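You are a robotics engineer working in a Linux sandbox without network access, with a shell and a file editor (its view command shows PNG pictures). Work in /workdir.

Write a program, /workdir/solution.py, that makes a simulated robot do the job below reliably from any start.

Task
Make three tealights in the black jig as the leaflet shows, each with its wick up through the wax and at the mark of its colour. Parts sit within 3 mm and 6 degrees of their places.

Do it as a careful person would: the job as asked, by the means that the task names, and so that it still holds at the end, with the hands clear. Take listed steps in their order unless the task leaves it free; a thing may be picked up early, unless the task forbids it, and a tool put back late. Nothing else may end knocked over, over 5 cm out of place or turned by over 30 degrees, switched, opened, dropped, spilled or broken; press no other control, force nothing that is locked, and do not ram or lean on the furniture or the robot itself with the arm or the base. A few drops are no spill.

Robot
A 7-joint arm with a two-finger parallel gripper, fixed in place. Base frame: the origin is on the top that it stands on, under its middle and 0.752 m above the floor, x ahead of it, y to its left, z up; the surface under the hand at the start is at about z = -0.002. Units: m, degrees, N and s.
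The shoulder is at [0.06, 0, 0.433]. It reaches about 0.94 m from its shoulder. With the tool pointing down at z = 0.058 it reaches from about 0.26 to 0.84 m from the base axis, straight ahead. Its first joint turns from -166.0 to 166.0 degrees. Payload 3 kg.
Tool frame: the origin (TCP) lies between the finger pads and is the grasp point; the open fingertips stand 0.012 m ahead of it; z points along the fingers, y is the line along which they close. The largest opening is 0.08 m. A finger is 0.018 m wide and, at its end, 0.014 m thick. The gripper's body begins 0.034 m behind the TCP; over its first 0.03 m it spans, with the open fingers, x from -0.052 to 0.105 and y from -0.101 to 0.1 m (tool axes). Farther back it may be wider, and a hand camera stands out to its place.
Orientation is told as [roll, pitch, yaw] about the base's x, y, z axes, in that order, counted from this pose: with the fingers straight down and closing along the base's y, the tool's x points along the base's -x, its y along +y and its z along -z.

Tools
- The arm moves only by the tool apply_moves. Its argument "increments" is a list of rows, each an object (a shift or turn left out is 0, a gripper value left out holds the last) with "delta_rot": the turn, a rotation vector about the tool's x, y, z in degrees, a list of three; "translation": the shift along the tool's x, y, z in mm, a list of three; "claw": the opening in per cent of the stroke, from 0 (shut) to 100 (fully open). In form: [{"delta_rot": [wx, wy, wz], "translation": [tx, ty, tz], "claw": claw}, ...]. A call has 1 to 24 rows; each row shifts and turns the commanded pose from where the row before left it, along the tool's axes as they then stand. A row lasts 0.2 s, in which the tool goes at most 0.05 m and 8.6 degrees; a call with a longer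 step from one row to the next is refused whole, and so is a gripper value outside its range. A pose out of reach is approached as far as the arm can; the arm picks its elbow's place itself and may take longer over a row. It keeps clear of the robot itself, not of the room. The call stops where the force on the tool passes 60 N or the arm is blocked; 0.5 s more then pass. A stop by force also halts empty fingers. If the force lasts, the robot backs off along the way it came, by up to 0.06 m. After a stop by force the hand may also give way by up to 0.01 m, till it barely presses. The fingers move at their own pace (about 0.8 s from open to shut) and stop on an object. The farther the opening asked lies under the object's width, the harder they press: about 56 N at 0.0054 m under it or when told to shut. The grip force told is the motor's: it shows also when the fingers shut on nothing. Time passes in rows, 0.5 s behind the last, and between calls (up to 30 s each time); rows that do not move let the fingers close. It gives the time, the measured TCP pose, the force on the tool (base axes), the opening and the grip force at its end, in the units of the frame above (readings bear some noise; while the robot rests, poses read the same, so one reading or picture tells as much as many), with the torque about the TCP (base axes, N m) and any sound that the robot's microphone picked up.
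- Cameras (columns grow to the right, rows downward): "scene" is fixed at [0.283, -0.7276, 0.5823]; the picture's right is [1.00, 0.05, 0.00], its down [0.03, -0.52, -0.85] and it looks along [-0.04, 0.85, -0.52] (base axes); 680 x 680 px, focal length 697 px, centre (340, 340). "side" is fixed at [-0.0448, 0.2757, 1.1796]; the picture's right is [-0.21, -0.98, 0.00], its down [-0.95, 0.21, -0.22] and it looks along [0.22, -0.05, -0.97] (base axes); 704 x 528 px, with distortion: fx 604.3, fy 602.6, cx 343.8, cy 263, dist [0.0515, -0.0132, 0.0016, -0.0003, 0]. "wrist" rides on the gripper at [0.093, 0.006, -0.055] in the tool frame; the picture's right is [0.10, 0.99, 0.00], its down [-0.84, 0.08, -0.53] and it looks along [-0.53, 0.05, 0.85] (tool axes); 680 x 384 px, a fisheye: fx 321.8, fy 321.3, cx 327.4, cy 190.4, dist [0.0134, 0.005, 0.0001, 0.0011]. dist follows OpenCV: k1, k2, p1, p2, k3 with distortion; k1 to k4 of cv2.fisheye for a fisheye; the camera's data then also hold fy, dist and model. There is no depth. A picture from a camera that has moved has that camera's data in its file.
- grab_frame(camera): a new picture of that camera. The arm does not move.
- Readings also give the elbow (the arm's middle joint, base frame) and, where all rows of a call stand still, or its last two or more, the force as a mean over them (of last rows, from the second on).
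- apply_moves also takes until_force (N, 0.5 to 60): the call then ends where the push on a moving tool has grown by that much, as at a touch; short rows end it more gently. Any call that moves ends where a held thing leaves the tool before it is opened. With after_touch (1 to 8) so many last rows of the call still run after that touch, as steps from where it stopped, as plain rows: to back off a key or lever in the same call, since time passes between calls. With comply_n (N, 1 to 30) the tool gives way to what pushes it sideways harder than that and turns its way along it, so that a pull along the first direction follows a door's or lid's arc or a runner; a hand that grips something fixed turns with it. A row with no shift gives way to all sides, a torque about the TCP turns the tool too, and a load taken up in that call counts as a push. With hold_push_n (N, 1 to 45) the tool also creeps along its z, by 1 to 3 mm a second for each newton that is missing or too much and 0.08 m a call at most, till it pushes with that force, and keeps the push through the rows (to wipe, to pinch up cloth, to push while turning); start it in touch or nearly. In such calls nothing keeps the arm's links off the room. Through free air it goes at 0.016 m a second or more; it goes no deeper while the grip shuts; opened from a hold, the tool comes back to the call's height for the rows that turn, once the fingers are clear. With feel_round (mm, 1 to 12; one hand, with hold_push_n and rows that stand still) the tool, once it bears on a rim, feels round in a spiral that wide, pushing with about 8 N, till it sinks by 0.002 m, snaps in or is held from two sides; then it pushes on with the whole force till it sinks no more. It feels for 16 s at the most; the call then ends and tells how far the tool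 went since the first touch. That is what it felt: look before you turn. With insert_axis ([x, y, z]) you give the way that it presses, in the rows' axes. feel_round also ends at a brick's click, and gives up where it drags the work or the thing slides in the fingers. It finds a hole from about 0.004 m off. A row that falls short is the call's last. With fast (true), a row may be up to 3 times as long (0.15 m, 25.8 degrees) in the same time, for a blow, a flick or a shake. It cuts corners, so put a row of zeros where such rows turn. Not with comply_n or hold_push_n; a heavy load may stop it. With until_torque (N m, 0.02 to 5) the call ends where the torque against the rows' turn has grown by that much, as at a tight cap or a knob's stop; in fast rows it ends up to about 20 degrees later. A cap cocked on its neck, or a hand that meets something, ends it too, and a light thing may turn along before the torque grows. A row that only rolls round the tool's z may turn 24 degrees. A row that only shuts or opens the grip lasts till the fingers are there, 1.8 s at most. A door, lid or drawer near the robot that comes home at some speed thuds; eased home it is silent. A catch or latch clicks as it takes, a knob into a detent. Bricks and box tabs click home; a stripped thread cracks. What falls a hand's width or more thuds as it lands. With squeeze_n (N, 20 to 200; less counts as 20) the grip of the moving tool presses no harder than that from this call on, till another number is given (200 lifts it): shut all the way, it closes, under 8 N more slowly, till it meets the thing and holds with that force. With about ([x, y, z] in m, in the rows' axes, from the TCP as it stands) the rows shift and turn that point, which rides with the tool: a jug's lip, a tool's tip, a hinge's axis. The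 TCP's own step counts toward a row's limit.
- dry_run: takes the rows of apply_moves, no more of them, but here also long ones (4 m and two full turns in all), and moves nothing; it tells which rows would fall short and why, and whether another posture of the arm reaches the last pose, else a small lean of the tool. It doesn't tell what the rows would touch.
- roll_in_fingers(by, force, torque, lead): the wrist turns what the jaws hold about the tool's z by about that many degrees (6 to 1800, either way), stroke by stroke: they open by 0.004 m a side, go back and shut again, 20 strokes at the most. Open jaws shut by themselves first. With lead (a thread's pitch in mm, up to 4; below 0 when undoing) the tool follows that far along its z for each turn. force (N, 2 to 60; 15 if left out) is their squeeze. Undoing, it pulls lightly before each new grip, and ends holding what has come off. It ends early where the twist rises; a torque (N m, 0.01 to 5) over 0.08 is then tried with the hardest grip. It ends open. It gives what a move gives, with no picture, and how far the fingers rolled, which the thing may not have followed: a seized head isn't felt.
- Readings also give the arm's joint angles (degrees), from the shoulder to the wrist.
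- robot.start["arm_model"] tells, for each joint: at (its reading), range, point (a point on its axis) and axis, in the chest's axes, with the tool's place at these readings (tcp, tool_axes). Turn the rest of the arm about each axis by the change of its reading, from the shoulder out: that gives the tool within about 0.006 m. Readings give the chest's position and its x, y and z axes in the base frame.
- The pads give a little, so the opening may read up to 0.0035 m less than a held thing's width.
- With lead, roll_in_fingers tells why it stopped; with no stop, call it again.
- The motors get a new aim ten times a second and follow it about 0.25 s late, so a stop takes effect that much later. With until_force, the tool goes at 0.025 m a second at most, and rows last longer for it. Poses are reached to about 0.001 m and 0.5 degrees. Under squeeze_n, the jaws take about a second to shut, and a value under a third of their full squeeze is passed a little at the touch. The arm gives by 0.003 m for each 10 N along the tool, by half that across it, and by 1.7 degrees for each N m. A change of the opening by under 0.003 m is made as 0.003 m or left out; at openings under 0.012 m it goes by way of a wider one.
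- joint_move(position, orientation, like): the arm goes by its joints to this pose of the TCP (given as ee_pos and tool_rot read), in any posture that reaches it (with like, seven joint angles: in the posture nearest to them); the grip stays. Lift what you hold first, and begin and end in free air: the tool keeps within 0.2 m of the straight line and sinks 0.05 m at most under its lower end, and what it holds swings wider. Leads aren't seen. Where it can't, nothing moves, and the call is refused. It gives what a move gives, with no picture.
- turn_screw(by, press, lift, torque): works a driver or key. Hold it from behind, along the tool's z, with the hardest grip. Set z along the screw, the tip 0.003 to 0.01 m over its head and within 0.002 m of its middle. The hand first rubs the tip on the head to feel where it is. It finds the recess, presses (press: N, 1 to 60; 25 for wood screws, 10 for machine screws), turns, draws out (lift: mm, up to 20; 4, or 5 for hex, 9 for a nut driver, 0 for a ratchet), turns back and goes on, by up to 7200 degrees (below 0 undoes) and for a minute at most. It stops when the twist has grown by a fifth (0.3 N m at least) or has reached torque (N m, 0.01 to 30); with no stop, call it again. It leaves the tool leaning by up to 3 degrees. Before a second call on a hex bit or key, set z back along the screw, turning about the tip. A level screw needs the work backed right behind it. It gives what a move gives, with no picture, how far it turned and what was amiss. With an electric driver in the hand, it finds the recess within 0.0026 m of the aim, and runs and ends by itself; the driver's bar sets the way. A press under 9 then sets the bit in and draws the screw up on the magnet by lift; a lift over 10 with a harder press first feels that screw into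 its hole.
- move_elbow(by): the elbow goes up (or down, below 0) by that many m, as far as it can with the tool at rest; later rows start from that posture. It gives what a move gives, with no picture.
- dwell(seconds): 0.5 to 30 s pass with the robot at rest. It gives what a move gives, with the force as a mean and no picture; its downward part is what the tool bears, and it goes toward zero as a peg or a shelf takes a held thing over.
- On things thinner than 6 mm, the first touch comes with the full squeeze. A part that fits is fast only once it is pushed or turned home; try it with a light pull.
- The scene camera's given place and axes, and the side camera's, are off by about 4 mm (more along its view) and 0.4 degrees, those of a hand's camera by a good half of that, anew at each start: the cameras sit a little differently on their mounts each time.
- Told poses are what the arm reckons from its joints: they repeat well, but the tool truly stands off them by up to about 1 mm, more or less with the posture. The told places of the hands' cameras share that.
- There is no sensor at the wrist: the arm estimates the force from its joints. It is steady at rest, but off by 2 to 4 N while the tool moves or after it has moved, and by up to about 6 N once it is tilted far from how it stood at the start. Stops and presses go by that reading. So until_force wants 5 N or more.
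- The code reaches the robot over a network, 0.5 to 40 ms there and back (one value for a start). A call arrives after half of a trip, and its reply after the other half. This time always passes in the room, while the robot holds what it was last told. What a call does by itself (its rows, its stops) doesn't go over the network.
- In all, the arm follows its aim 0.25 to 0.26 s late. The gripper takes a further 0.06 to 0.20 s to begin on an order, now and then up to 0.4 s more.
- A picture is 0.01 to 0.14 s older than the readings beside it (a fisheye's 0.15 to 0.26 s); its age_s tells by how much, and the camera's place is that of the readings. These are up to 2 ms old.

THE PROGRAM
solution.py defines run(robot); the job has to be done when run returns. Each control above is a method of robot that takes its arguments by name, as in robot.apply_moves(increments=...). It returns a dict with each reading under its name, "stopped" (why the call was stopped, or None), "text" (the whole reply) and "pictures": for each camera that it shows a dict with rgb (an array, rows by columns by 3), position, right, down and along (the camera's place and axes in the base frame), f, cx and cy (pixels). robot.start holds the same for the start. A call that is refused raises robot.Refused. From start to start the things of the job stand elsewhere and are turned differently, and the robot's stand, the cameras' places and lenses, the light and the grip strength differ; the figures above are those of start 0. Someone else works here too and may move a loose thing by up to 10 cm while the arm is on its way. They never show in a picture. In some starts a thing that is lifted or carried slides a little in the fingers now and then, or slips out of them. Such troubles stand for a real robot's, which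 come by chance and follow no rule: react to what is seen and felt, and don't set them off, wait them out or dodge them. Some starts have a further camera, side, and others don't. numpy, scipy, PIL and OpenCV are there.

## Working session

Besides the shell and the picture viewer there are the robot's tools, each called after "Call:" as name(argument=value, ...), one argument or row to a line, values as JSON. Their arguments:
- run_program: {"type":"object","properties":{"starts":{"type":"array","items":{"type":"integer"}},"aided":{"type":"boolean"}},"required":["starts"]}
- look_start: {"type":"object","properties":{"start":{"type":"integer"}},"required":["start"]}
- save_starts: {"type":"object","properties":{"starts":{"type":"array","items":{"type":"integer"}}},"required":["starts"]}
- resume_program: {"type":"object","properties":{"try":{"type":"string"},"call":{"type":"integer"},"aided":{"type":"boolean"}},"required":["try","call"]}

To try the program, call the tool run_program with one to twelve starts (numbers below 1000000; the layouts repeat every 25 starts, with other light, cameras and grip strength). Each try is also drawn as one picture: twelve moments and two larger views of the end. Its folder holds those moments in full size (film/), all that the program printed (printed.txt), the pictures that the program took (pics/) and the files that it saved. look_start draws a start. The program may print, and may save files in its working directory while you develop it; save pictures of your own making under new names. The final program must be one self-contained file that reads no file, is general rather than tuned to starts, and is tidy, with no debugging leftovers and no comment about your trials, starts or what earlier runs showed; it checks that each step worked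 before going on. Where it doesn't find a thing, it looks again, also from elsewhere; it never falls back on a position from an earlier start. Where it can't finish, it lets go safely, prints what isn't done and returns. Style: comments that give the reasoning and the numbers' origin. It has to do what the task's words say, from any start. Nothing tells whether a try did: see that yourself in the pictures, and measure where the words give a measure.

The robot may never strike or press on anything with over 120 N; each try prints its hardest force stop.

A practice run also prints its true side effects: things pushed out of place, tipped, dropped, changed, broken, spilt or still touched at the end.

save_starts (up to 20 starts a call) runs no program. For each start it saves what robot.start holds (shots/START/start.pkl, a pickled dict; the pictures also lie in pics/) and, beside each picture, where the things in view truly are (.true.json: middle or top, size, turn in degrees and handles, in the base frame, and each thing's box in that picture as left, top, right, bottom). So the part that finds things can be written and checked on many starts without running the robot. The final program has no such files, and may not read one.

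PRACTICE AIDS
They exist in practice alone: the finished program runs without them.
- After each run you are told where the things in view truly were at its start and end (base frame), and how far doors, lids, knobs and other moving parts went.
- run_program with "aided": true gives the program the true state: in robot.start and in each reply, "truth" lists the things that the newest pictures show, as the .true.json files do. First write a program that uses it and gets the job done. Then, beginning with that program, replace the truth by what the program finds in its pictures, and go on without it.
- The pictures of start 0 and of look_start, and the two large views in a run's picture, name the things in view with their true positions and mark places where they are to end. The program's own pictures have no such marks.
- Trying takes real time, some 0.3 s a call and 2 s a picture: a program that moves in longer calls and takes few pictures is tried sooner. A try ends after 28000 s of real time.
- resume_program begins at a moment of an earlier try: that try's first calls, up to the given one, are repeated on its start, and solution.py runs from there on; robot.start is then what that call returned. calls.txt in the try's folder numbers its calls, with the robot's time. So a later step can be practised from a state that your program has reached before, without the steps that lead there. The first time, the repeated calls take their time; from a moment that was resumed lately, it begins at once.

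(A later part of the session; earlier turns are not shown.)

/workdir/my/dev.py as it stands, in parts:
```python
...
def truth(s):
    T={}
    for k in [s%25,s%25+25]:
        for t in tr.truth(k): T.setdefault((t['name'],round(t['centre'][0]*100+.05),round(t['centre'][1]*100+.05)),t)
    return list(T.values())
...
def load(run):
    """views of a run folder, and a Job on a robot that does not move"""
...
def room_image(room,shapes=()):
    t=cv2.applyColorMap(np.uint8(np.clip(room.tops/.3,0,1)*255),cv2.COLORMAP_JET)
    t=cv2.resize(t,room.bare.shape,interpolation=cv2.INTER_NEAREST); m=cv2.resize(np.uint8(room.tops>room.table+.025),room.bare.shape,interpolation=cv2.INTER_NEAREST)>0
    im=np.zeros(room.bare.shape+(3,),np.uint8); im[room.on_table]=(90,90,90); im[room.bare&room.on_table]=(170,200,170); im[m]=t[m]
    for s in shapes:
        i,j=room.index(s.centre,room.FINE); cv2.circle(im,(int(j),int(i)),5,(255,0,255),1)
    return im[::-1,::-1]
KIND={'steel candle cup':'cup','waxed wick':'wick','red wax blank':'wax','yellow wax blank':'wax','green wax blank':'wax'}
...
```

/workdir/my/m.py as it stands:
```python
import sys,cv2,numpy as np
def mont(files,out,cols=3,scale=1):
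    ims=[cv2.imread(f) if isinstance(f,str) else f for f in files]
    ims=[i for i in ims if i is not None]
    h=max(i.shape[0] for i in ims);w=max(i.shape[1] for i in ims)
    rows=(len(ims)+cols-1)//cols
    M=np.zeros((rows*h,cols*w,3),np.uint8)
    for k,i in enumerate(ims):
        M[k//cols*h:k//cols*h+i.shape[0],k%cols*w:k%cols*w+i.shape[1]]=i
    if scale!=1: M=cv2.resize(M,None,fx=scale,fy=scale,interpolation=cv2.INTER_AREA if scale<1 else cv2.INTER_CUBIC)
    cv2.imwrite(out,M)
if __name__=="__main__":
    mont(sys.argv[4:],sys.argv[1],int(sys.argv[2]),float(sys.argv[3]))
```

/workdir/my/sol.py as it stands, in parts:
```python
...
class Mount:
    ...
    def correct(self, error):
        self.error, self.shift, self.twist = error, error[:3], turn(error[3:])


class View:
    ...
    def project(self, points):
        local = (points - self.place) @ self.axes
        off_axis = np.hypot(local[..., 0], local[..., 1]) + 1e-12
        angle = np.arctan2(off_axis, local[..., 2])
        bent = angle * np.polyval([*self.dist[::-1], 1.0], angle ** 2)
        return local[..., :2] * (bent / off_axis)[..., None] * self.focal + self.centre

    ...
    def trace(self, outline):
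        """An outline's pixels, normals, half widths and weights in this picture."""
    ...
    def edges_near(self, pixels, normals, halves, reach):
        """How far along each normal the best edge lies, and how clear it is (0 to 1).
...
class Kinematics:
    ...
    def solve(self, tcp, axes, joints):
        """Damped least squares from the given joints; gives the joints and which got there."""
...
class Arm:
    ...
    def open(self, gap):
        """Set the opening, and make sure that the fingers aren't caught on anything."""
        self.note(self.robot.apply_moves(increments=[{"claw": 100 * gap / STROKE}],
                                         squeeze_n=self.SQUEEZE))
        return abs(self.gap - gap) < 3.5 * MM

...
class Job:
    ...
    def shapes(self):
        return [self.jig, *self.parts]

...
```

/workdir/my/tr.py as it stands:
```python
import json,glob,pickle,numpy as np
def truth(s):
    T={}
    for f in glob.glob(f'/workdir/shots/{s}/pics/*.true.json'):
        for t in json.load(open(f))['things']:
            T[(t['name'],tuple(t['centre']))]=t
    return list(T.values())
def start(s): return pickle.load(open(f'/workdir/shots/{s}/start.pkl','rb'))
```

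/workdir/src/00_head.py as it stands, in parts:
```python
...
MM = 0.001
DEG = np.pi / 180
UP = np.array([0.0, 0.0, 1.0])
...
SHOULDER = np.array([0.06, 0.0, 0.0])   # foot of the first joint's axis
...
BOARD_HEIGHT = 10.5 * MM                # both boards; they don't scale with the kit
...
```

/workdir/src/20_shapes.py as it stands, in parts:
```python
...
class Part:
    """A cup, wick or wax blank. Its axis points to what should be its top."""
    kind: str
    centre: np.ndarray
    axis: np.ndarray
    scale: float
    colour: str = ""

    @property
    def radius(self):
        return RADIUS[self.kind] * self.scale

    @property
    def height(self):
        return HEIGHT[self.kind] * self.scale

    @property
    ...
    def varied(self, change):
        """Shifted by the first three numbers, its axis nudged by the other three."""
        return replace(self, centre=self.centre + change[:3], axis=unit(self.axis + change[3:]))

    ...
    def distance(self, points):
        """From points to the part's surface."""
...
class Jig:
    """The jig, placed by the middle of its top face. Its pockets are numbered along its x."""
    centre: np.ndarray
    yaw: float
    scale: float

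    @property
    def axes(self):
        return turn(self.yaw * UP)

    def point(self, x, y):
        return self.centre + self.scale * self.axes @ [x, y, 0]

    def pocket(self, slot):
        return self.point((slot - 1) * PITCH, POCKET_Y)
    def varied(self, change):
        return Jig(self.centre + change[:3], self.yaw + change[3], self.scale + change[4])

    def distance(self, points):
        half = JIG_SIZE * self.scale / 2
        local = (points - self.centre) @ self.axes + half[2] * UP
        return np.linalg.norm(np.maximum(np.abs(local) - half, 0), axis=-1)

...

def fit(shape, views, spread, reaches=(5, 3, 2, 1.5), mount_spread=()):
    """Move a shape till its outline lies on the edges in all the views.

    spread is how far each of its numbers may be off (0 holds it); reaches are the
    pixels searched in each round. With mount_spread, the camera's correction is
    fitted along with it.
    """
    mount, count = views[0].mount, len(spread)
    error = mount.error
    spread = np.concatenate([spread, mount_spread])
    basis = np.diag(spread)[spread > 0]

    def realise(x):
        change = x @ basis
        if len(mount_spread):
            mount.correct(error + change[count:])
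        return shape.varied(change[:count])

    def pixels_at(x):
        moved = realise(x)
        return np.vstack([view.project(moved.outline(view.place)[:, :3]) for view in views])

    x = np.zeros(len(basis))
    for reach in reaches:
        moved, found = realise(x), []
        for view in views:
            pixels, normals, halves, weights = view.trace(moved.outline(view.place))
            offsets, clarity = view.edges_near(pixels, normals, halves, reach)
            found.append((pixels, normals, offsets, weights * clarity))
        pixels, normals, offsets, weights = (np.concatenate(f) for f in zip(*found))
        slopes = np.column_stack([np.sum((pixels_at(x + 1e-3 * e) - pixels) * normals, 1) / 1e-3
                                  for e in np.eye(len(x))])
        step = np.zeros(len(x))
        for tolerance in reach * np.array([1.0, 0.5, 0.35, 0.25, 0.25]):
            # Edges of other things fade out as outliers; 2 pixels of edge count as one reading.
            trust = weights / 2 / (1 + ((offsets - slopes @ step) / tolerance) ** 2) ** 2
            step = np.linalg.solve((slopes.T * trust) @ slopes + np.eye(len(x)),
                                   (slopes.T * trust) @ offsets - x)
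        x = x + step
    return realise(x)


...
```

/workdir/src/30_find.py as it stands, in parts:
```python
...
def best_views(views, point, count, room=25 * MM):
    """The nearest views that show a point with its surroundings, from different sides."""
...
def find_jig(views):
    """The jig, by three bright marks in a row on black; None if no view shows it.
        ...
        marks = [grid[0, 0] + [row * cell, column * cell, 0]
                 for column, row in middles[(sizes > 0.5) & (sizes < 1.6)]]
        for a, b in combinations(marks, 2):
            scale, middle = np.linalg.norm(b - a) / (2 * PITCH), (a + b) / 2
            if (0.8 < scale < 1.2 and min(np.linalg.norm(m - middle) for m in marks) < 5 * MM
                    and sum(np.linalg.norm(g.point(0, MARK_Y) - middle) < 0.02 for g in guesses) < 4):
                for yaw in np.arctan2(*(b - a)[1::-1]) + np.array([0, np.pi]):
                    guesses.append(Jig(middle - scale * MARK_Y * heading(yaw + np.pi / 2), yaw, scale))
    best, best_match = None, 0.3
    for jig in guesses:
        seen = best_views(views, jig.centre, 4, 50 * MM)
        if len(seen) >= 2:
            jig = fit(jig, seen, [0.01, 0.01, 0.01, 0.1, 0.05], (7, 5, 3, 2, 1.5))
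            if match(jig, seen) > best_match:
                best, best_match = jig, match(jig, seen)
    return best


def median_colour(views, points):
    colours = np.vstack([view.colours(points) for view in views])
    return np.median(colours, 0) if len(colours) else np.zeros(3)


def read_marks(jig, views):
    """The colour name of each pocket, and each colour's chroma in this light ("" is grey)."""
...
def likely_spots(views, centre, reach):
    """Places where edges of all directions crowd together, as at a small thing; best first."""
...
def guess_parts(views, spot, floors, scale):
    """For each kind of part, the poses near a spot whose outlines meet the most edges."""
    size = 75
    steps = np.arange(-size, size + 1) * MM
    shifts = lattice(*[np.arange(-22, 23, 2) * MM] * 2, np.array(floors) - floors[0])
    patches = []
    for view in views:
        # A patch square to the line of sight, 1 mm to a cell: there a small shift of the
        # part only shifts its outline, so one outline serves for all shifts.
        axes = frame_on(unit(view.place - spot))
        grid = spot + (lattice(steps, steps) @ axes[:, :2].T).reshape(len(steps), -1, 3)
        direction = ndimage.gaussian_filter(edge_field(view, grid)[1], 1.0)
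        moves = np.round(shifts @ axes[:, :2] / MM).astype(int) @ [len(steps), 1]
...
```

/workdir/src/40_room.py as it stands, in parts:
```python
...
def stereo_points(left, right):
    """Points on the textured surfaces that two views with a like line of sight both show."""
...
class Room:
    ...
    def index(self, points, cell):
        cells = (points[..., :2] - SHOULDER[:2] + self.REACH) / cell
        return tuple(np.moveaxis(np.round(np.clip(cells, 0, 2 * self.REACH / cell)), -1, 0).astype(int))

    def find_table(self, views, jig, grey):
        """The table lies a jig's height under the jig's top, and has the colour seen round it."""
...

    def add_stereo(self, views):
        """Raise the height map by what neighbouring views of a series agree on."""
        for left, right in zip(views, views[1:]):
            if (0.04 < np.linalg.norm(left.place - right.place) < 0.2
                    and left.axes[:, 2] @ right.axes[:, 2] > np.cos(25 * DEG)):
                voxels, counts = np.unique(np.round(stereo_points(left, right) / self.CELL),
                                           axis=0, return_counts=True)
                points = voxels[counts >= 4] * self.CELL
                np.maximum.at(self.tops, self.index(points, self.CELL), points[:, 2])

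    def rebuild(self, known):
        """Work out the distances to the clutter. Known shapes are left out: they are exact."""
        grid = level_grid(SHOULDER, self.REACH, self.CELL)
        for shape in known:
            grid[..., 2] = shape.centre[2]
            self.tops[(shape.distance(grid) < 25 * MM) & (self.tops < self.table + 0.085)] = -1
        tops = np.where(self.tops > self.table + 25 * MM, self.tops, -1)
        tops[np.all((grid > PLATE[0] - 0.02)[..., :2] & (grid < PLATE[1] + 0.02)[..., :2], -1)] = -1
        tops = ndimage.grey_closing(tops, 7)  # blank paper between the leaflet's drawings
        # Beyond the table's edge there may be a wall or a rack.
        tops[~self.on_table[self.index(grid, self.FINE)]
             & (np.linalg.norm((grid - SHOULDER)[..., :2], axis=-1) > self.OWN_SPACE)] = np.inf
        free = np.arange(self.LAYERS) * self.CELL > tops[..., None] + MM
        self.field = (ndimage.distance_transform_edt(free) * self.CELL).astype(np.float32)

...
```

View /workdir/my/a.png

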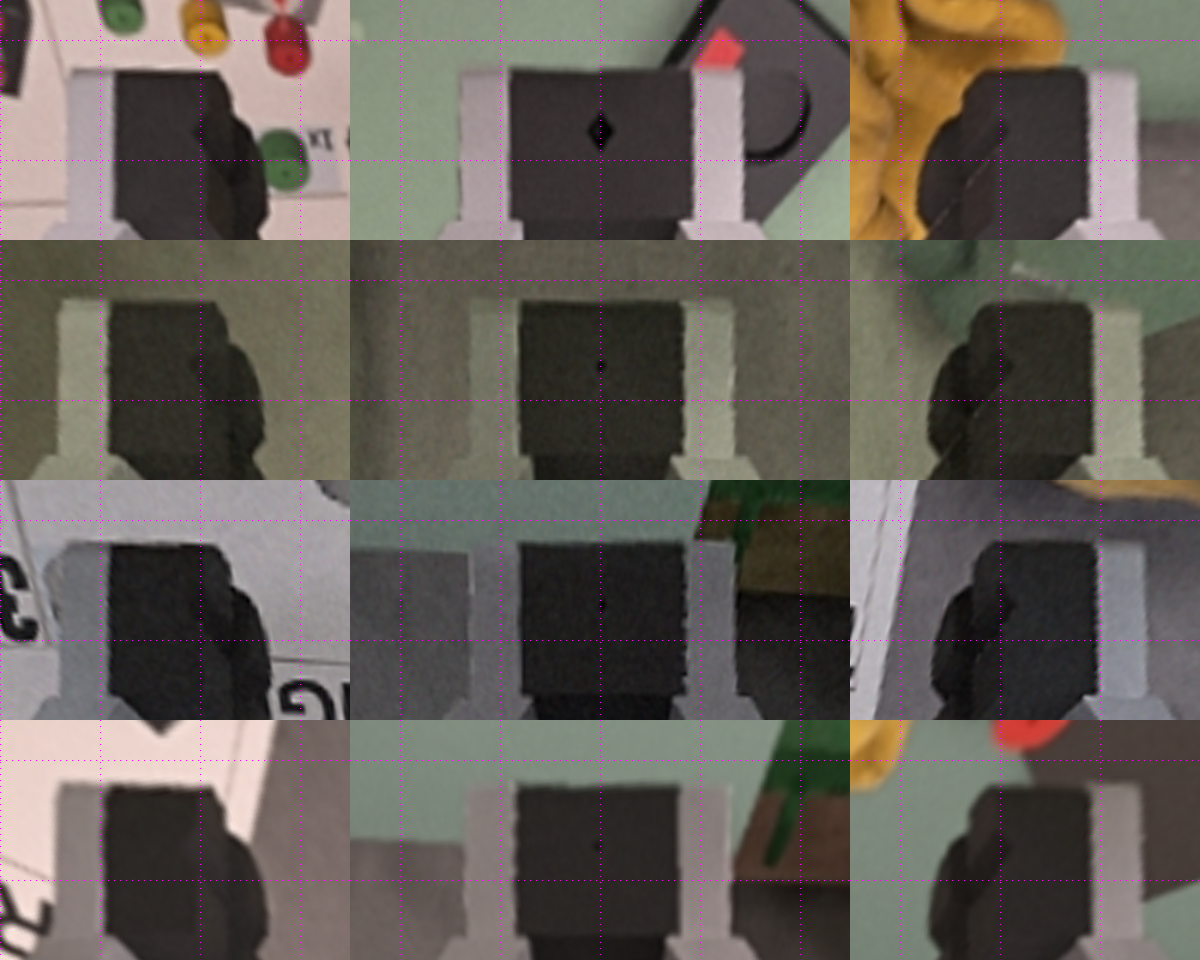

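```bash
cd /workdir; python3 - <<'E'
p='/workdir/src/20_shapes.py';t=open(p).read()
t=t[:t.index('def fit(shape')]+'''def fit(shape, views, spread, reaches=(5, 3, 2, 1.5), mount_spread=()):
    """Move a shape till its outline lies on the edges in all the views.

    spread is how far each of its numbers may be off (0 holds it); reaches are the
    pixels searched in each round. With mount_spread, the camera's correction is
    fitted along with it. The result's match is the share of its outline that was found.
    """
    mount, count = views[0].mount, len(spread)
    error = mount.error
    spread = np.concatenate([spread, mount_spread])
    basis = np.diag(spread)[spread > 0]
    # The arm stands a little off its told pose, so each of several views may shift by itself.
    wobble = np.repeat([0.6 * MM, 0.2 * DEG], 3) * (len(views) > 1)

    def realise(x):
        change = x @ basis
        if len(mount_spread):
            mount.correct(error + change[count:])
        return shape.varied(change[:count])

    def shifted(outline, by):
        shift = by[:3] + (outline[:, :3] - shape.centre) @ np.cross(by[3:], np.eye(3))
        return np.hstack([outline[:, :3] + shift, outline[:, 3:]])

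    def measure(k, view, reach):
        """In one view: the offsets to the edges, their slopes by x, and how much each counts."""
        own, common = len(basis) + 6 * k + np.arange(6), x[:len(basis)]
        outline = shifted(realise(common).outline(view.place), x[own] * wobble)
        pixels, normals, halves, weights = view.trace(outline)
        offsets, clarity = view.edges_near(pixels, normals, halves, reach)
        nudged = [view.project(shifted(outline, by)[:, :3]) for by in 1e-3 * np.diag(wobble)]
        for nudge in 1e-3 * np.eye(len(basis)):
            outline = shifted(realise(common + nudge).outline(view.place), x[own] * wobble)
            nudged.append(view.project(outline[:, :3]))
        slopes = np.zeros((len(pixels), len(x)))
        slopes[:, [*own, *range(len(basis))]] = np.sum((nudged - pixels) * normals, -1).T / 1e-3
        return offsets, slopes, weights, clarity

    x = np.zeros(len(basis) + 6 * len(views))
    for reach in reaches:
        offsets, slopes, weights, clarity = (
            np.concatenate(m) for m in zip(*(measure(k, view, reach) for k, view in enumerate(views))))
        step = np.zeros(len(x))
        for tolerance in reach * np.array([1.0, 0.5, 0.35, 0.25, 0.25]):
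            # Edges of other things fade out as outliers; 2 pixels of edge count as one reading.
            trust = weights * clarity / 2 / (1 + ((offsets - slopes @ step) / tolerance) ** 2) ** 2
            step = np.linalg.solve((slopes.T * trust) @ slopes + np.eye(len(x)),
                                   (slopes.T * trust) @ offsets - x)
        x = x + step
    found = weights @ (clarity * np.exp(-0.5 * ((offsets - slopes @ step) / 0.6) ** 2))
    return replace(realise(x[:len(basis)]), match=found / (weights.sum() + 5))


'''
t=t.replace('''    colour: str = ""
''','''    colour: str = ""
    match: float = 0.0
''').replace('''    yaw: float
    scale: float
''','''    yaw: float
    scale: float
    match: float = 0.0
''')
open(p,'w').write(t)
p='/workdir/src/30_find.py';t=open(p).read()
a=t.index('    best, best_match = None, 0.3');b=t.index('def median_colour')
t=t[:a]+'''    fitted = [fit(jig, seen, [0.01, 0.01, 0.01, 0.1, 0.05], (7, 5, 3, 2, 1.5))
              for jig in guesses if len(seen := best_views(views, jig.centre, 4, 50 * MM)) >= 2]
    return max((jig for jig in fitted if jig.match > 0.3), key=lambda jig: jig.match, default=None)


'''+t[b:]
open(p,'w').write(t)
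p='/workdir/src/40_room.py';t=open(p).read()
a=t.index('    def add_stereo');b=t.index('    def rebuild')
t=t[:a]+'''    def measure_clutter(self, views):
        """The height map, from what at least two pairs of neighbouring views agree on."""
        hit, votes = np.zeros((2, *self.tops.shape, self.LAYERS), np.uint8)
        for left, right in zip(views, views[1:]):
            if (0.04 < np.linalg.norm(left.place - right.place) < 0.2
                    and left.axes[:, 2] @ right.axes[:, 2] > np.cos(25 * DEG)):
                points = stereo_points(left, right)
                layers = np.clip(np.round(points[:, 2] / self.CELL), 0, self.LAYERS - 1).astype(int)
                counts = np.zeros(hit.shape, int)
                np.add.at(counts, (*self.index(points, self.CELL), layers), 1)
                hit |= counts >= 3
                votes += ndimage.maximum_filter(counts >= 3, 3)
        self.tops = np.max(hit * (votes >= 2) * np.arange(self.LAYERS), -1) * self.CELL

'''+t[b:]
open(p,'w').write(t)
E
cd my; cat > t7.py <<'E'
from dev import *
ims=[]
for s in (27,41,46,38):
    job,V=load(f'007_start{s}'); views=V[:23]
    t=time.time()
    job.jig=find_jig(views); print(job.jig)
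    job.jig=fit(job.jig,V[23:32]+best_views(views,job.jig.centre,4,.05),[.01,.01,.01,.05,.05],(9,6,4,3,2,1.5),[.002,.002,.004]+[.004]*3)
    m=job.arm.mount; print(job.jig.centre*1e3,np.degrees(job.jig.yaw),job.jig.scale,job.jig.match,m.error[:3]*1e3,np.degrees(m.error[3:]),time.time()-t)
    job.colours,job.tints=read_marks(job.jig,best_views(views,job.jig.centre,4))
    job.room.find_table(views,job.jig,job.tints['']); job.room.measure_clutter(views); job.room.rebuild(job.shapes())
    print(s,len(V),time.time()-t)
    P=[Part('cup',np.array(t['centre']),UP,1) for t in truth(s)]
    ims.append(cv2.resize(room_image(job.room,P)[:620],None,fx=.75,fy=.75))
cv2.imwrite('a.png',np.vstack([np.hstack(ims[:2]),np.hstack(ims[2:])]))
E
python3 t7.py
```

```text
Jig(centre=array([0.2  , 0.471, 0.01 ]), yaw=np.float64(0.5846731740112606), scale=np.float64(0.9611402597608161), match=np.float64(0.7413874802776477))
[197.507 466.126  15.294] 33.8100013275938 0.9485584126099506 0.7246104958157884 [-0.75  -0.543  0.712] [ 0.171  0.293 -0.284] 2.273503065109253
27 30 8.472208738327026
Jig(centre=array([ 0.183, -0.226,  0.016]), yaw=np.float64(2.328448216890119), scale=np.float64(0.9911654823412454), match=np.float64(0.8191122131733343))
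[ 182.115 -221.691   17.363] 133.46381046383956 0.9760061108300594 0.7542869848009999 [-1.112 -1.388  4.439] [0.259 0.24  0.016] 1.643437147140503
41 32 7.192314624786377
Jig(centre=array([0.396, 0.361, 0.014]), yaw=np.float64(-0.4799425043377161), scale=np.float64(1.0482855940562021), match=np.float64(0.8764520744601031))
[394.099 357.644  20.03 ] -27.41397479610049 1.0420313929685616 0.8951802620855424 [ 0.058 -1.085 -4.584] [-0.242 -0.066  0.029] 1.7585701942443848
46 33 7.212062358856201
Jig(centre=array([0.466, 0.115, 0.014]), yaw=np.float64(1.5797431087479692), scale=np.float64(1.035893005983258), match=np.float64(0.8057908960780662))
[465.662 112.142  17.378] 90.31597250282871 1.0288674280473464 0.8408586514365455 [-0.131 -0.886 -3.305] [-0.238 -0.196  0.055] 1.7533049583435059
38 31 7.287277460098267
```

View /workdir/my/a.png

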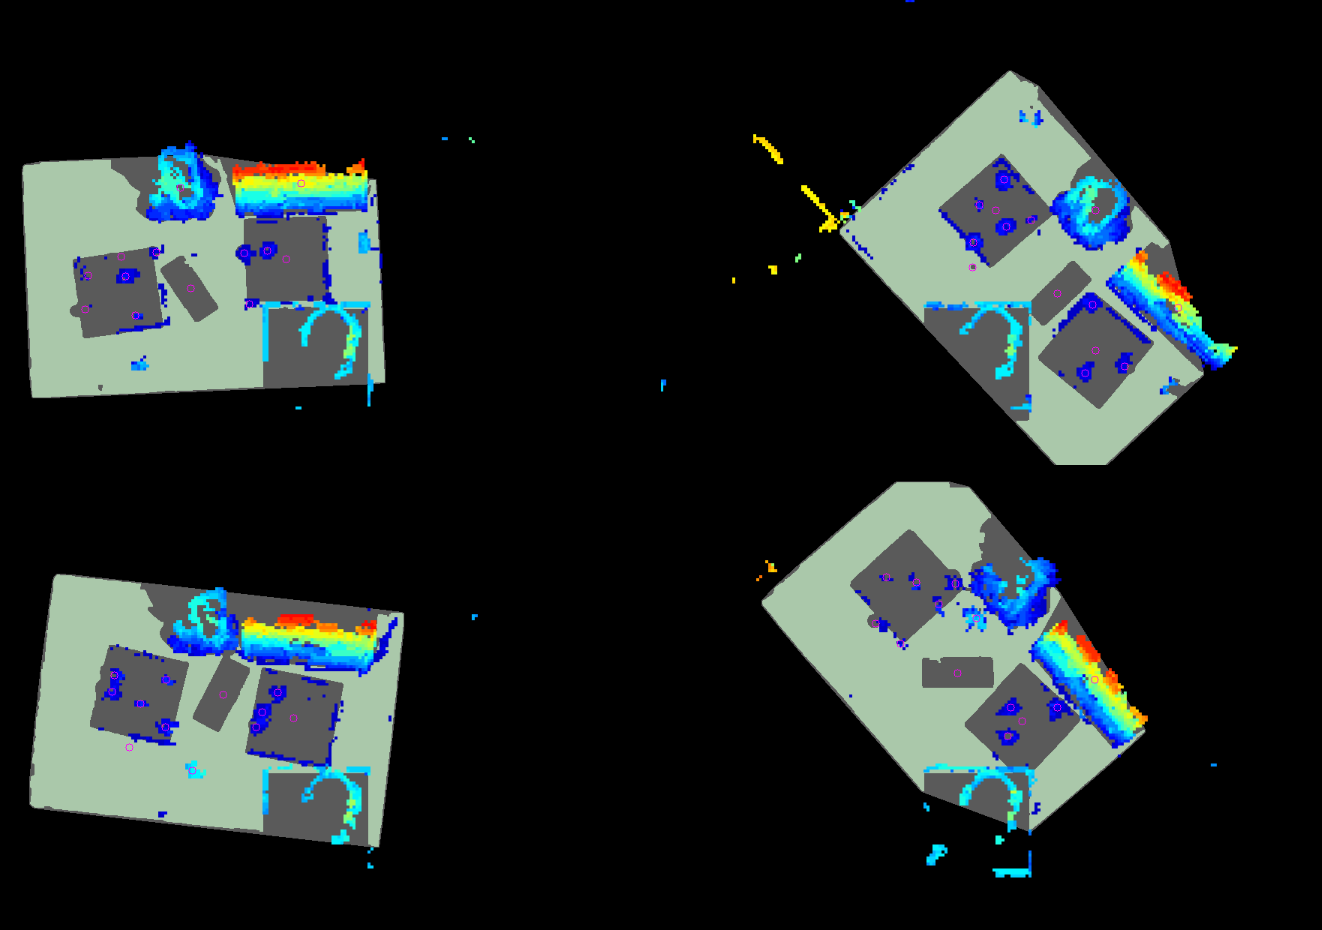

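```bash
cd /workdir/my; sed -i 's/np.arange(-22, 23, 2)/np.arange(-28, 29, 2)/' ../src/30_find.py; cat > t12.py <<'E'
from dev import *
for s in (27,41,46,38):
    job,V=load(f'007_start{s}'); views=V[:23]
    t=time.time()
    job.jig=find_jig(V[23:32])
    job.jig=fit(job.jig,V[23:32]+best_views(views,job.jig.centre,4,.05),[.01,.01,.01,.05,.05],(9,6,4,3,2,1.5),[.002,.002,.004]+[.004]*3)
    m=job.arm.mount; print(job.jig.centre*1e3,np.degrees(job.jig.yaw),job.jig.scale,job.jig.match,m.error[:3]*1e3,np.degrees(m.error[3:]),time.time()-t)
    job.colours,job.tints=read_marks(job.jig,best_views(V,job.jig.centre,4))
    job.room.find_table(views,job.jig,job.tints['']); job.room.measure_clutter(views); job.room.rebuild(job.shapes())
    pickle.dump((job.jig.__dict__,job.room.__dict__,m.error,job.colours,job.tints),open(f'/tmp/cal{s}.pkl','wb'))
E
python3 t12.py; cat > t13.py <<'E'
from dev import *
def cal(s):
    job,V=load(f'007_start{s}')
    j,r,e,job.colours,job.tints=pickle.load(open(f'/tmp/cal{s}.pkl','rb')); job.jig=Jig(**j); job.room.__dict__.update(r); job.arm.mount.correct(e)
    return job,V
if __name__=='__main__':
  for s in (27,41,46,38):
    job,V=cal(s); room=job.room
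    T=[t for t in job.info['start']['truth'] if t['name'] in KIND]
    t=time.time()
    spots=likely_spots(V,SHOULDER+(room.table+.02)*UP,.9)
    n=len(spots)
    spots=spots[room.on_table[room.index(spots,room.FINE)]&(room.distance(spots+.06*UP)>0)&(job.jig.distance(spots)>.005)]
    print(s,n,len(spots),time.time()-t)
    for k,sp in enumerate(spots):
        t=time.time()
        seen=best_views(V,sp,3)
        near=min(T,key=lambda t:np.linalg.norm(t['centre']-sp)); d=np.linalg.norm((near['centre']-sp)[:2])
        if len(seen)<2: continue
        G=guess_parts(seen,sp,[room.table,room.table+BOARD_HEIGHT],job.jig.scale); t1=time.time()-t
        F=[fit(g,seen,[.003]*3+[0 if g.tilt==0 else .2]*3,(4,2.5,1.5)) for g in G]
        F.sort(key=lambda p:-p.match)
        if d<.04 or F and F[0].match>.4: print(k,(sp[:2]*1e3).round(),(near['name'][:9],near['tilt'],round(d*1e3)) if d<.04 else '-',f'{np.linalg.norm(seen[0].place-sp):.2f} {t1:.2f} {time.time()-t:.2f}',' | '.join(f"{p.kind} {p.tilt/DEG:.0f} m{p.match:.2f} e{np.linalg.norm(p.centre-near['centre'])*1e3:.1f}" for p in F[:3]))
E
python3 t13.py
```

```text
[199.087 465.152  18.439] 33.829373576971804 0.9475550130064924 0.8753712688107291 [-1.172  0.826 -2.22 ] [ 0.114  0.207 -0.344] 0.9015185832977295
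[ 182.829 -221.239   20.222] 133.62864185413346 0.9749654168075886 0.8585568026017574 [-1.399 -1.71   1.929] [ 0.236  0.353 -0.126] 1.08591628074646
[394.096 357.635  20.047] -27.414354968215928 1.0419216152223343 0.8947534718022635 [ 0.058 -1.081 -4.581] [-0.242 -0.068  0.03 ] 1.0195255279541016
[465.66  112.153  17.41 ] 90.31617031053807 1.028661928166168 0.8411897041460414 [-0.125 -0.862 -3.301] [-0.235 -0.198  0.056] 0.9236242771148682
27 281 50 5.452302694320679
2 [522. 392.] - 0.55 0.22 0.48 wax 41 m0.41 e228.5 | wax 64 m0.41 e216.3 | wax 56 m0.39 e223.7
4 [171. 282.] ('green wax', 24, 26) 0.22 0.23 0.54 wax 25 m0.71 e0.5 | wax 25 m0.71 e0.6 | cup 26 m0.48 e3.7
5 [234. 675.] ('red wax b', 0, 11) 0.28 0.22 0.54 wax 0 m0.89 e2.6 | wax 180 m0.75 e2.5 | cup 178 m0.53 e3.5
6 [296. 290.] ('yellow wa', 35, 22) 0.25 0.21 0.52 wax 38 m0.77 e1.6 | wax 37 m0.76 e1.5 | wax 52 m0.55 e2.6
7 [462. 434.] - 0.34 0.21 0.52 cup 52 m0.54 e228.1 | wax 140 m0.36 e189.0 | wick 102 m0.36 e205.3
8 [339. 288.] ('yellow wa', 35, 22) 0.30 0.22 0.54 wax 38 m0.77 e1.0 | wax 37 m0.76 e1.0 | cup 147 m0.49 e3.2
9 [303. 579.] ('steel can', 0, 16) 0.22 0.21 0.52 cup 179 m0.69 e1.7 | cup 0 m0.62 e1.3 | wick 91 m0.34 e34.5
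10 [315. 306.] ('yellow wa', 35, 18) 0.24 0.22 0.54 wax 38 m0.77 e1.3 | wax 143 m0.58 e1.6 | cup 156 m0.48 e3.8
12 [115. 642.] ('waxed wic', 0, 10) 0.25 0.22 0.50 wick 1 m0.85 e2.7 | wick 0 m0.83 e2.4 | wick 24 m0.41 e3.8
13 [143. 280.] ('green wax', 24, 13) 0.23 0.22 0.54 wax 25 m0.72 e0.2 | wax 26 m0.68 e1.5 | wax 154 m0.56 e0.4
14 [243. 838.] ('waxed wic', 0, 31) 0.46 0.20 0.52 wick 0 m0.63 e5.1 | wick 94 m0.43 e45.6 | wick 96 m0.41 e43.5
15 [144. 831.] ('steel can', 0, 20) 0.48 0.21 0.52 cup 179 m0.46 e1.9 | cup 0 m0.45 e1.8 | wax 20 m0.34 e36.6
16 [326. 603.] ('steel can', 0, 23) 0.23 0.22 0.54 cup 179 m0.69 e1.7 | cup 0 m0.61 e1.4 | wax 0 m0.30 e5.6
17 [334. 208.] ('steel can', 0, 11) 0.35 0.22 0.52 cup 180 m0.80 e1.2 | cup 0 m0.78 e1.2 | wax 0 m0.46 e2.8
18 [506. 610.] - 0.66 0.22 0.54 cup 141 m0.50 e159.6 | cup 39 m0.49 e159.6 | cup 39 m0.48 e159.7
19 [428.  21.] - 0.43 0.24 0.55 wick 107 m0.55 e215.8 | wick 107 m0.55 e215.8 | wax 85 m0.35 e203.5
20 [172.  12.] - 0.43 0.22 0.54 wick 97 m0.43 e246.3 | wax 98 m0.39 e234.5 | wax 72 m0.38 e234.4
21 [502. 633.] - 0.67 0.23 0.55 cup 141 m0.45 e165.8 | cup 39 m0.42 e160.9 | cup 34 m0.29 e166.7
23 [432. 310.] - 0.33 0.22 0.51 wax 77 m0.41 e144.9 | wax 29 m0.34 e142.7 | wax 96 m0.32 e143.7
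25 [298. 686.] ('waxed wic', 0, 14) 0.30 0.23 0.49 wick 0 m0.86 e4.6 | wick 11 m0.64 e3.8 | wick 16 m0.56 e4.2
27 [152. 246.] ('green wax', 24, 23) 0.30 0.23 0.54 wax 25 m0.70 e1.3 | wax 25 m0.70 e1.5 | wax 155 m0.56 e1.2
28 [ 85. 564.] - 0.25 0.24 0.49 wick 107 m0.46 e88.2 | wick 113 m0.41 e87.9 | cup 59 m0.29 e80.8
29 [ 462. -111.] - 0.45 0.24 0.56 wick 99 m0.65 e339.1 | wick 84 m0.64 e338.7 | wick 71 m0.41 e357.4
31 [238. 788.] ('waxed wic', 0, 20) 0.38 0.21 0.33 wick 0 m0.51 e2.6 | wick 26 m0.49 e2.6 | wick 85 m0.38 e23.6
32 [382.  26.] - 0.43 0.26 0.57 wick 97 m0.48 e215.7 | wick 115 m0.39 e215.1 | wick 116 m0.38 e215.8
34 [297.  24.] - 0.42 0.23 0.49 wick 84 m0.48 e201.3 | wick 97 m0.48 e201.4 | wick 95 m0.45 e207.7
36 [231. 276.] - 0.27 0.22 0.52 cup 146 m0.42 e67.0 | cup 33 m0.39 e66.9 | wax 44 m0.31 e68.8
38 [ 76. 670.] ('waxed wic', 0, 38) 0.28 0.22 0.49 wick 0 m0.77 e10.1 | wick 29 m0.47 e10.8 | wick 68 m0.40 e9.8
41 270 50 5.7270424365997314
0 [ 152. -340.] ('steel can', 0, 7) 0.22 0.26 0.60 cup 180 m0.73 e1.0 | cup 0 m0.68 e1.0 | wick 88 m0.49 e29.7
3 [ 370. -298.] - 0.28 0.24 0.56 wick 103 m0.47 e190.4 | wick 103 m0.46 e191.0 | wick 113 m0.42 e196.3
5 [552. -39.] ('yellow wa', 0, 10) 0.48 0.24 0.58 wax 0 m0.86 e2.6 | wax 79 m0.61 e7.9 | cup 174 m0.60 e2.1
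6 [350.  60.] ('steel can', 0, 3) 0.41 0.25 0.57 cup 179 m0.63 e2.5 | cup 0 m0.62 e2.5 | cup 162 m0.54 e4.5
7 [ -81. -441.] ('green wax', 0, 22) 0.46 0.26 0.58 wax 0 m0.78 e3.7 | wax 69 m0.55 e3.0 | cup 174 m0.55 e9.8
8 [ -48. -470.] ('green wax', 0, 27) 0.47 0.24 0.56 wax 0 m0.77 e2.1 | wax 179 m0.60 e2.2 | wax 17 m0.57 e5.6
9 [ -81. -309.] ('red wax b', 0, 3) 0.36 0.22 0.55 wax 0 m0.87 e1.2 | wax 179 m0.71 e1.2 | wax 54 m0.56 e2.6
11 [ -57. -435.] ('green wax', 0, 10) 0.46 0.23 0.54 wax 0 m0.76 e2.2 | wax 179 m0.60 e2.2 | wax 17 m0.58 e5.5
12 [470.  39.] ('waxed wic', 0, 7) 0.44 0.25 0.32 wick 0 m0.75 e2.7 | wick 13 m0.53 e5.5 | wick 30 m0.53 e9.7
13 [404. -48.] ('steel can', 0, 1) 0.35 0.26 0.56 cup 178 m0.75 e2.6 | cup 0 m0.66 e2.1 | cup 171 m0.61 e3.5
14 [ 422. -132.] ('waxed wic', 0, 7) 0.33 0.26 0.32 wick 0 m0.85 e2.3 | wick 0 m0.84 e2.6 | wick 20 m0.60 e5.4
16 [ 216. -398.] - 0.25 0.22 0.51 wick 29 m0.57 e107.4 | wick 29 m0.56 e107.2 | wick 80 m0.47 e99.8
17 [268.  62.] ('waxed wic', 0, 3) 0.36 0.21 0.28 wick 0 m0.43 e2.4 | wick 10 m0.43 e5.7 | wick 96 m0.20 e42.7
19 [ -16. -174.] - 0.31 0.20 0.49 wick 86 m0.46 e140.3 | wick 83 m0.45 e140.7 | wick 75 m0.43 e139.1
20 [ 312. -549.] - 0.44 0.21 0.46 wick 97 m0.42 e270.9 | wick 117 m0.35 e266.7 | wax 96 m0.30 e238.4
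21 [632. -33.] - 0.52 0.22 0.50 wick 97 m0.49 e67.8 | wick 116 m0.44 e76.5 | wick 112 m0.43 e70.8
23 [429. 468.] - 0.54 0.23 0.56 cup 51 m0.50 e424.8 | wax 54 m0.47 e433.7 | wax 55 m0.46 e433.8
24 [ 450. -460.] - 0.42 0.24 0.50 cup 155 m0.49 e328.2 | wax 25 m0.44 e332.0 | cup 25 m0.38 e329.2
26 [465. 426.] - 0.53 0.24 0.53 cup 51 m0.43 e403.2 | wick 79 m0.42 e405.7 | wax 52 m0.38 e384.6
29 [  55. -242.] - 0.18 0.22 0.47 wick 98 m0.46 e110.5 | wick 76 m0.41 e164.8 | wick 92 m0.40 e154.7
32 [  94. -274.] - 0.17 0.22 0.48 wick 88 m0.57 e63.8 | wick 92 m0.55 e70.6 | wick 100 m0.52 e70.5
35 [  25. -218.] - 0.20 0.23 0.51 wick 95 m0.48 e152.0 | wick 108 m0.43 e151.1 | wax 83 m0.30 e145.9
38 [ -72. -688.] - 0.61 0.22 0.51 cup 50 m0.50 e254.2 | wick 30 m0.50 e258.2 | wick 28 m0.48 e258.6
48 [  25. -604.] - 0.52 0.22 0.48 wick 76 m0.51 e171.1 | wick 112 m0.47 e183.6 | cup 62 m0.37 e169.5
46 245 63 5.995042085647583
0 [544. 450.] - 0.26 0.25 0.55 wick 113 m0.46 e159.4 | cup 56 m0.37 e157.2 | wax 53 m0.31 e157.9
2 [638. -62.] - 0.54 0.24 0.44 wick 82 m0.47 e333.6 | cup 56 m0.45 e336.3 | wick 84 m0.40 e334.2
3 [288. 252.] ('steel can', 0, 6) 0.20 0.24 0.56 cup 179 m0.76 e0.9 | cup 0 m0.70 e0.9 | cup 158 m0.32 e7.5
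4 [279. 544.] ('steel can', 0, 9) 0.28 0.24 0.56 cup 179 m0.74 e0.9 | cup 0 m0.69 e1.0 | wick 92 m0.38 e40.1
5 [303. 526.] ('steel can', 0, 28) 0.26 0.25 0.57 cup 179 m0.74 e1.1 | cup 0 m0.69 e1.2 | wick 111 m0.45 e46.2
6 [554. 358.] - 0.22 0.24 0.55 wick 105 m0.50 e199.1 | wick 106 m0.47 e197.4 | wick 105 m0.47 e197.3
8 [534. 388.] - 0.23 0.22 0.51 wick 102 m0.47 e196.9 | wick 106 m0.47 e197.4 | wick 106 m0.41 e197.5
10 [398. 722.] ('yellow wa', 0, 11) 0.43 0.22 0.53 wax 0 m0.82 e2.7 | wax 177 m0.73 e2.7 | cup 178 m0.57 e4.9
11 [459. 723.] ('steel can', 0, 4) 0.46 0.22 0.52 cup 179 m0.66 e2.4 | cup 0 m0.63 e2.5 | wax 58 m0.31 e6.0
12 [-27. 548.] - 0.52 0.22 0.50 wick 77 m0.46 e296.0 | wick 80 m0.45 e295.9 | cup 55 m0.41 e304.1
13 [318. 249.] ('red wax b', 0, 29) 0.20 0.23 0.56 wax 0 m0.83 e1.7 | wick 91 m0.50 e30.1 | wick 102 m0.43 e33.3
15 [474. 228.] - 0.25 0.26 0.54 wax 58 m0.46 e88.6 | wick 90 m0.37 e84.1 | cup 65 m0.35 e88.3
17 [442. 536.] ('waxed wic', 0, 13) 0.27 0.22 0.50 wick 0 m0.86 e2.3 | wick 35 m0.53 e4.5 | wick 35 m0.53 e4.5
18 [516. 284.] - 0.24 0.23 0.55 wick 80 m0.57 e142.7 | wick 85 m0.54 e147.4 | cup 58 m0.49 e142.3
19 [366. 618.] ('waxed wic', 0, 15) 0.32 0.22 0.39 wick 0 m0.84 e1.9 | wick 23 m0.51 e3.5 | wick 18 m0.43 e7.6
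20 [680. 276.] - 0.36 0.22 0.55 wax 147 m0.40 e266.7 | wick 117 m0.30 e275.3 | cup 170 m0.29 e270.7
21 [336. 224.] ('red wax b', 0, 4) 0.20 0.27 0.61 wax 0 m0.83 e1.7 | wick 101 m0.49 e30.3 | wax 58 m0.44 e2.1
23 [396. 176.] ('green wax', 0, 7) 0.27 0.23 0.56 wax 0 m0.88 e2.1 | wax 180 m0.69 e1.9 | cup 177 m0.52 e2.6
24 [ 10. 879.] - 0.47 0.24 0.50 cup 55 m0.41 e321.3 | wax 85 m0.29 e325.1 | wax 91 m0.29 e325.9
26 [423. -33.] - 0.44 0.26 0.57 wick 93 m0.61 e210.8 | wick 101 m0.58 e210.8 | wick 101 m0.58 e210.8
27 [516. 356.] - 0.20 0.25 0.54 wick 116 m0.51 e198.7 | wick 113 m0.50 e199.1 | wick 102 m0.47 e197.0
28 [ 476. -124.] - 0.46 0.26 0.55 wick 96 m0.61 e296.1 | cup 63 m0.58 e288.0 | wick 92 m0.50 e295.5
32 [238. 656.] ('waxed wic', 99, 23) 0.36 0.26 0.31 wick 98 m0.80 e2.4 | wick 99 m0.80 e2.3 | wick 89 m0.33 e40.0
35 [498. 479.] - 0.21 0.26 0.52 wick 96 m0.44 e79.5 | wick 109 m0.41 e76.2 | wick 99 m0.39 e79.0
39 [384. -20.] - 0.43 0.26 0.57 wick 93 m0.50 e211.2 | wick 110 m0.47 e211.6 | wick 109 m0.47 e211.5
40 [496.  12.] - 0.44 0.25 0.51 cup 67 m0.50 e164.7 | wick 96 m0.50 e224.5 | wax 56 m0.38 e208.4
45 [286.   0.] - 0.42 0.24 0.36 wick 94 m0.52 e231.6 | wick 84 m0.50 e216.5 | wick 93 m0.48 e212.9
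53 [456. 585.] ('waxed wic', 0, 38) 0.30 0.24 0.48 wick 0 m0.49 e20.4 | wick 31 m0.48 e9.8 | wick 19 m0.43 e15.5
58 [200. 670.] ('waxed wic', 99, 22) 0.35 0.25 0.31 wick 98 m0.76 e2.2 | wick 98 m0.76 e2.2 | wick 99 m0.75 e2.1
38 286 50 5.925600051879883
0 [660. -15.] - 0.30 0.23 0.50 wick 103 m0.41 e189.3 | wick 102 m0.40 e188.9 | wick 85 m0.34 e190.6
4 [746. 124.] ('red wax b', 0, 19) 0.34 0.25 0.58 wax 177 m0.56 e3.7 | wax 0 m0.55 e4.5 | cup 177 m0.47 e3.9
5 [801. 143.] - 0.39 0.24 0.57 wax 0 m0.47 e7.6 | cup 0 m0.41 e10.0 | cup 179 m0.40 e10.4
6 [619. 382.] ('steel can', 0, 13) 0.40 0.25 0.57 cup 177 m0.57 e3.5 | cup 0 m0.55 e3.2 | cup 161 m0.39 e6.8
7 [ 345. -244.] ('yellow wa', 0, 26) 0.44 0.25 0.58 wax 0 m0.65 e8.7 | wax 18 m0.57 e5.6 | wax 19 m0.55 e5.6
9 [681. 171.] ('waxed wic', 0, 16) 0.29 0.22 0.51 wick 0 m0.73 e4.6 | wick 1 m0.60 e5.3 | wick 8 m0.47 e6.8
11 [570. 285.] ('waxed wic', 0, 19) 0.23 0.24 0.50 wick 0 m0.70 e2.2 | wick 100 m0.59 e35.0 | wick 103 m0.57 e34.6
12 [ 532. -120.] - 0.31 0.24 0.55 wick 93 m0.45 e192.6 | wick 90 m0.42 e190.8 | wax 92 m0.31 e205.7
14 [ 374. -212.] ('yellow wa', 0, 22) 0.44 0.22 0.52 wax 0 m0.71 e8.8 | wax 62 m0.54 e2.5 | wax 19 m0.54 e5.9
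16 [350. -54.] ('green wax', 0, 10) 0.28 0.21 0.51 wax 0 m0.91 e2.0 | wax 179 m0.70 e1.7 | cup 177 m0.53 e4.3
17 [ 314. -284.] - 0.44 0.21 0.50 cup 70 m0.58 e55.4 | wax 95 m0.42 e64.6 | cup 83 m0.34 e63.8
21 [258. -64.] ('steel can', 0, 9) 0.33 0.21 0.51 cup 180 m0.81 e2.9 | cup 0 m0.80 e2.8 | wax 27 m0.35 e12.1
23 [651. 392.] ('steel can', 0, 20) 0.41 0.20 0.48 cup 177 m0.56 e3.6 | cup 0 m0.55 e3.3 | cup 161 m0.39 e7.0
24 [ 224. -402.] - 0.46 0.20 0.47 wick 98 m0.63 e210.8 | wick 101 m0.61 e208.7 | cup 63 m0.54 e203.8
25 [816. 363.] ('steel can', 0, 31) 0.51 0.20 0.48 cup 179 m0.55 e11.9 | cup 0 m0.54 e12.2 | cup 35 m0.41 e42.8
26 [747. 242.] ('waxed wic', 0, 24) 0.37 0.20 0.32 wick 0 m0.77 e4.0 | wick 3 m0.74 e3.9 | wick 4 m0.56 e9.7
27 [796. 350.] ('steel can', 0, 10) 0.49 0.20 0.48 cup 0 m0.50 e5.0 | cup 179 m0.49 e5.0 | wax 148 m0.34 e19.0
36 [ 284. -248.] - 0.43 0.21 0.49 wax 94 m0.43 e64.7 | wick 104 m0.42 e79.7 | wax 86 m0.41 e64.7
38 [ 220. -189.] - 0.42 0.21 0.44 wick 94 m0.42 e148.6 | wick 98 m0.35 e148.5 | cup 74 m0.34 e114.1
42 [807. 266.] - 0.42 0.20 0.44 wick 30 m0.55 e14.9 | wick 0 m0.55 e16.2 | wick 31 m0.55 e15.7
48 [796. 225.] ('waxed wic', 0, 38) 0.55 0.20 0.29 wick 0 m0.56 e5.7 | wick 8 m0.49 e2.9 | wick 10 m0.46 e3.5
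```

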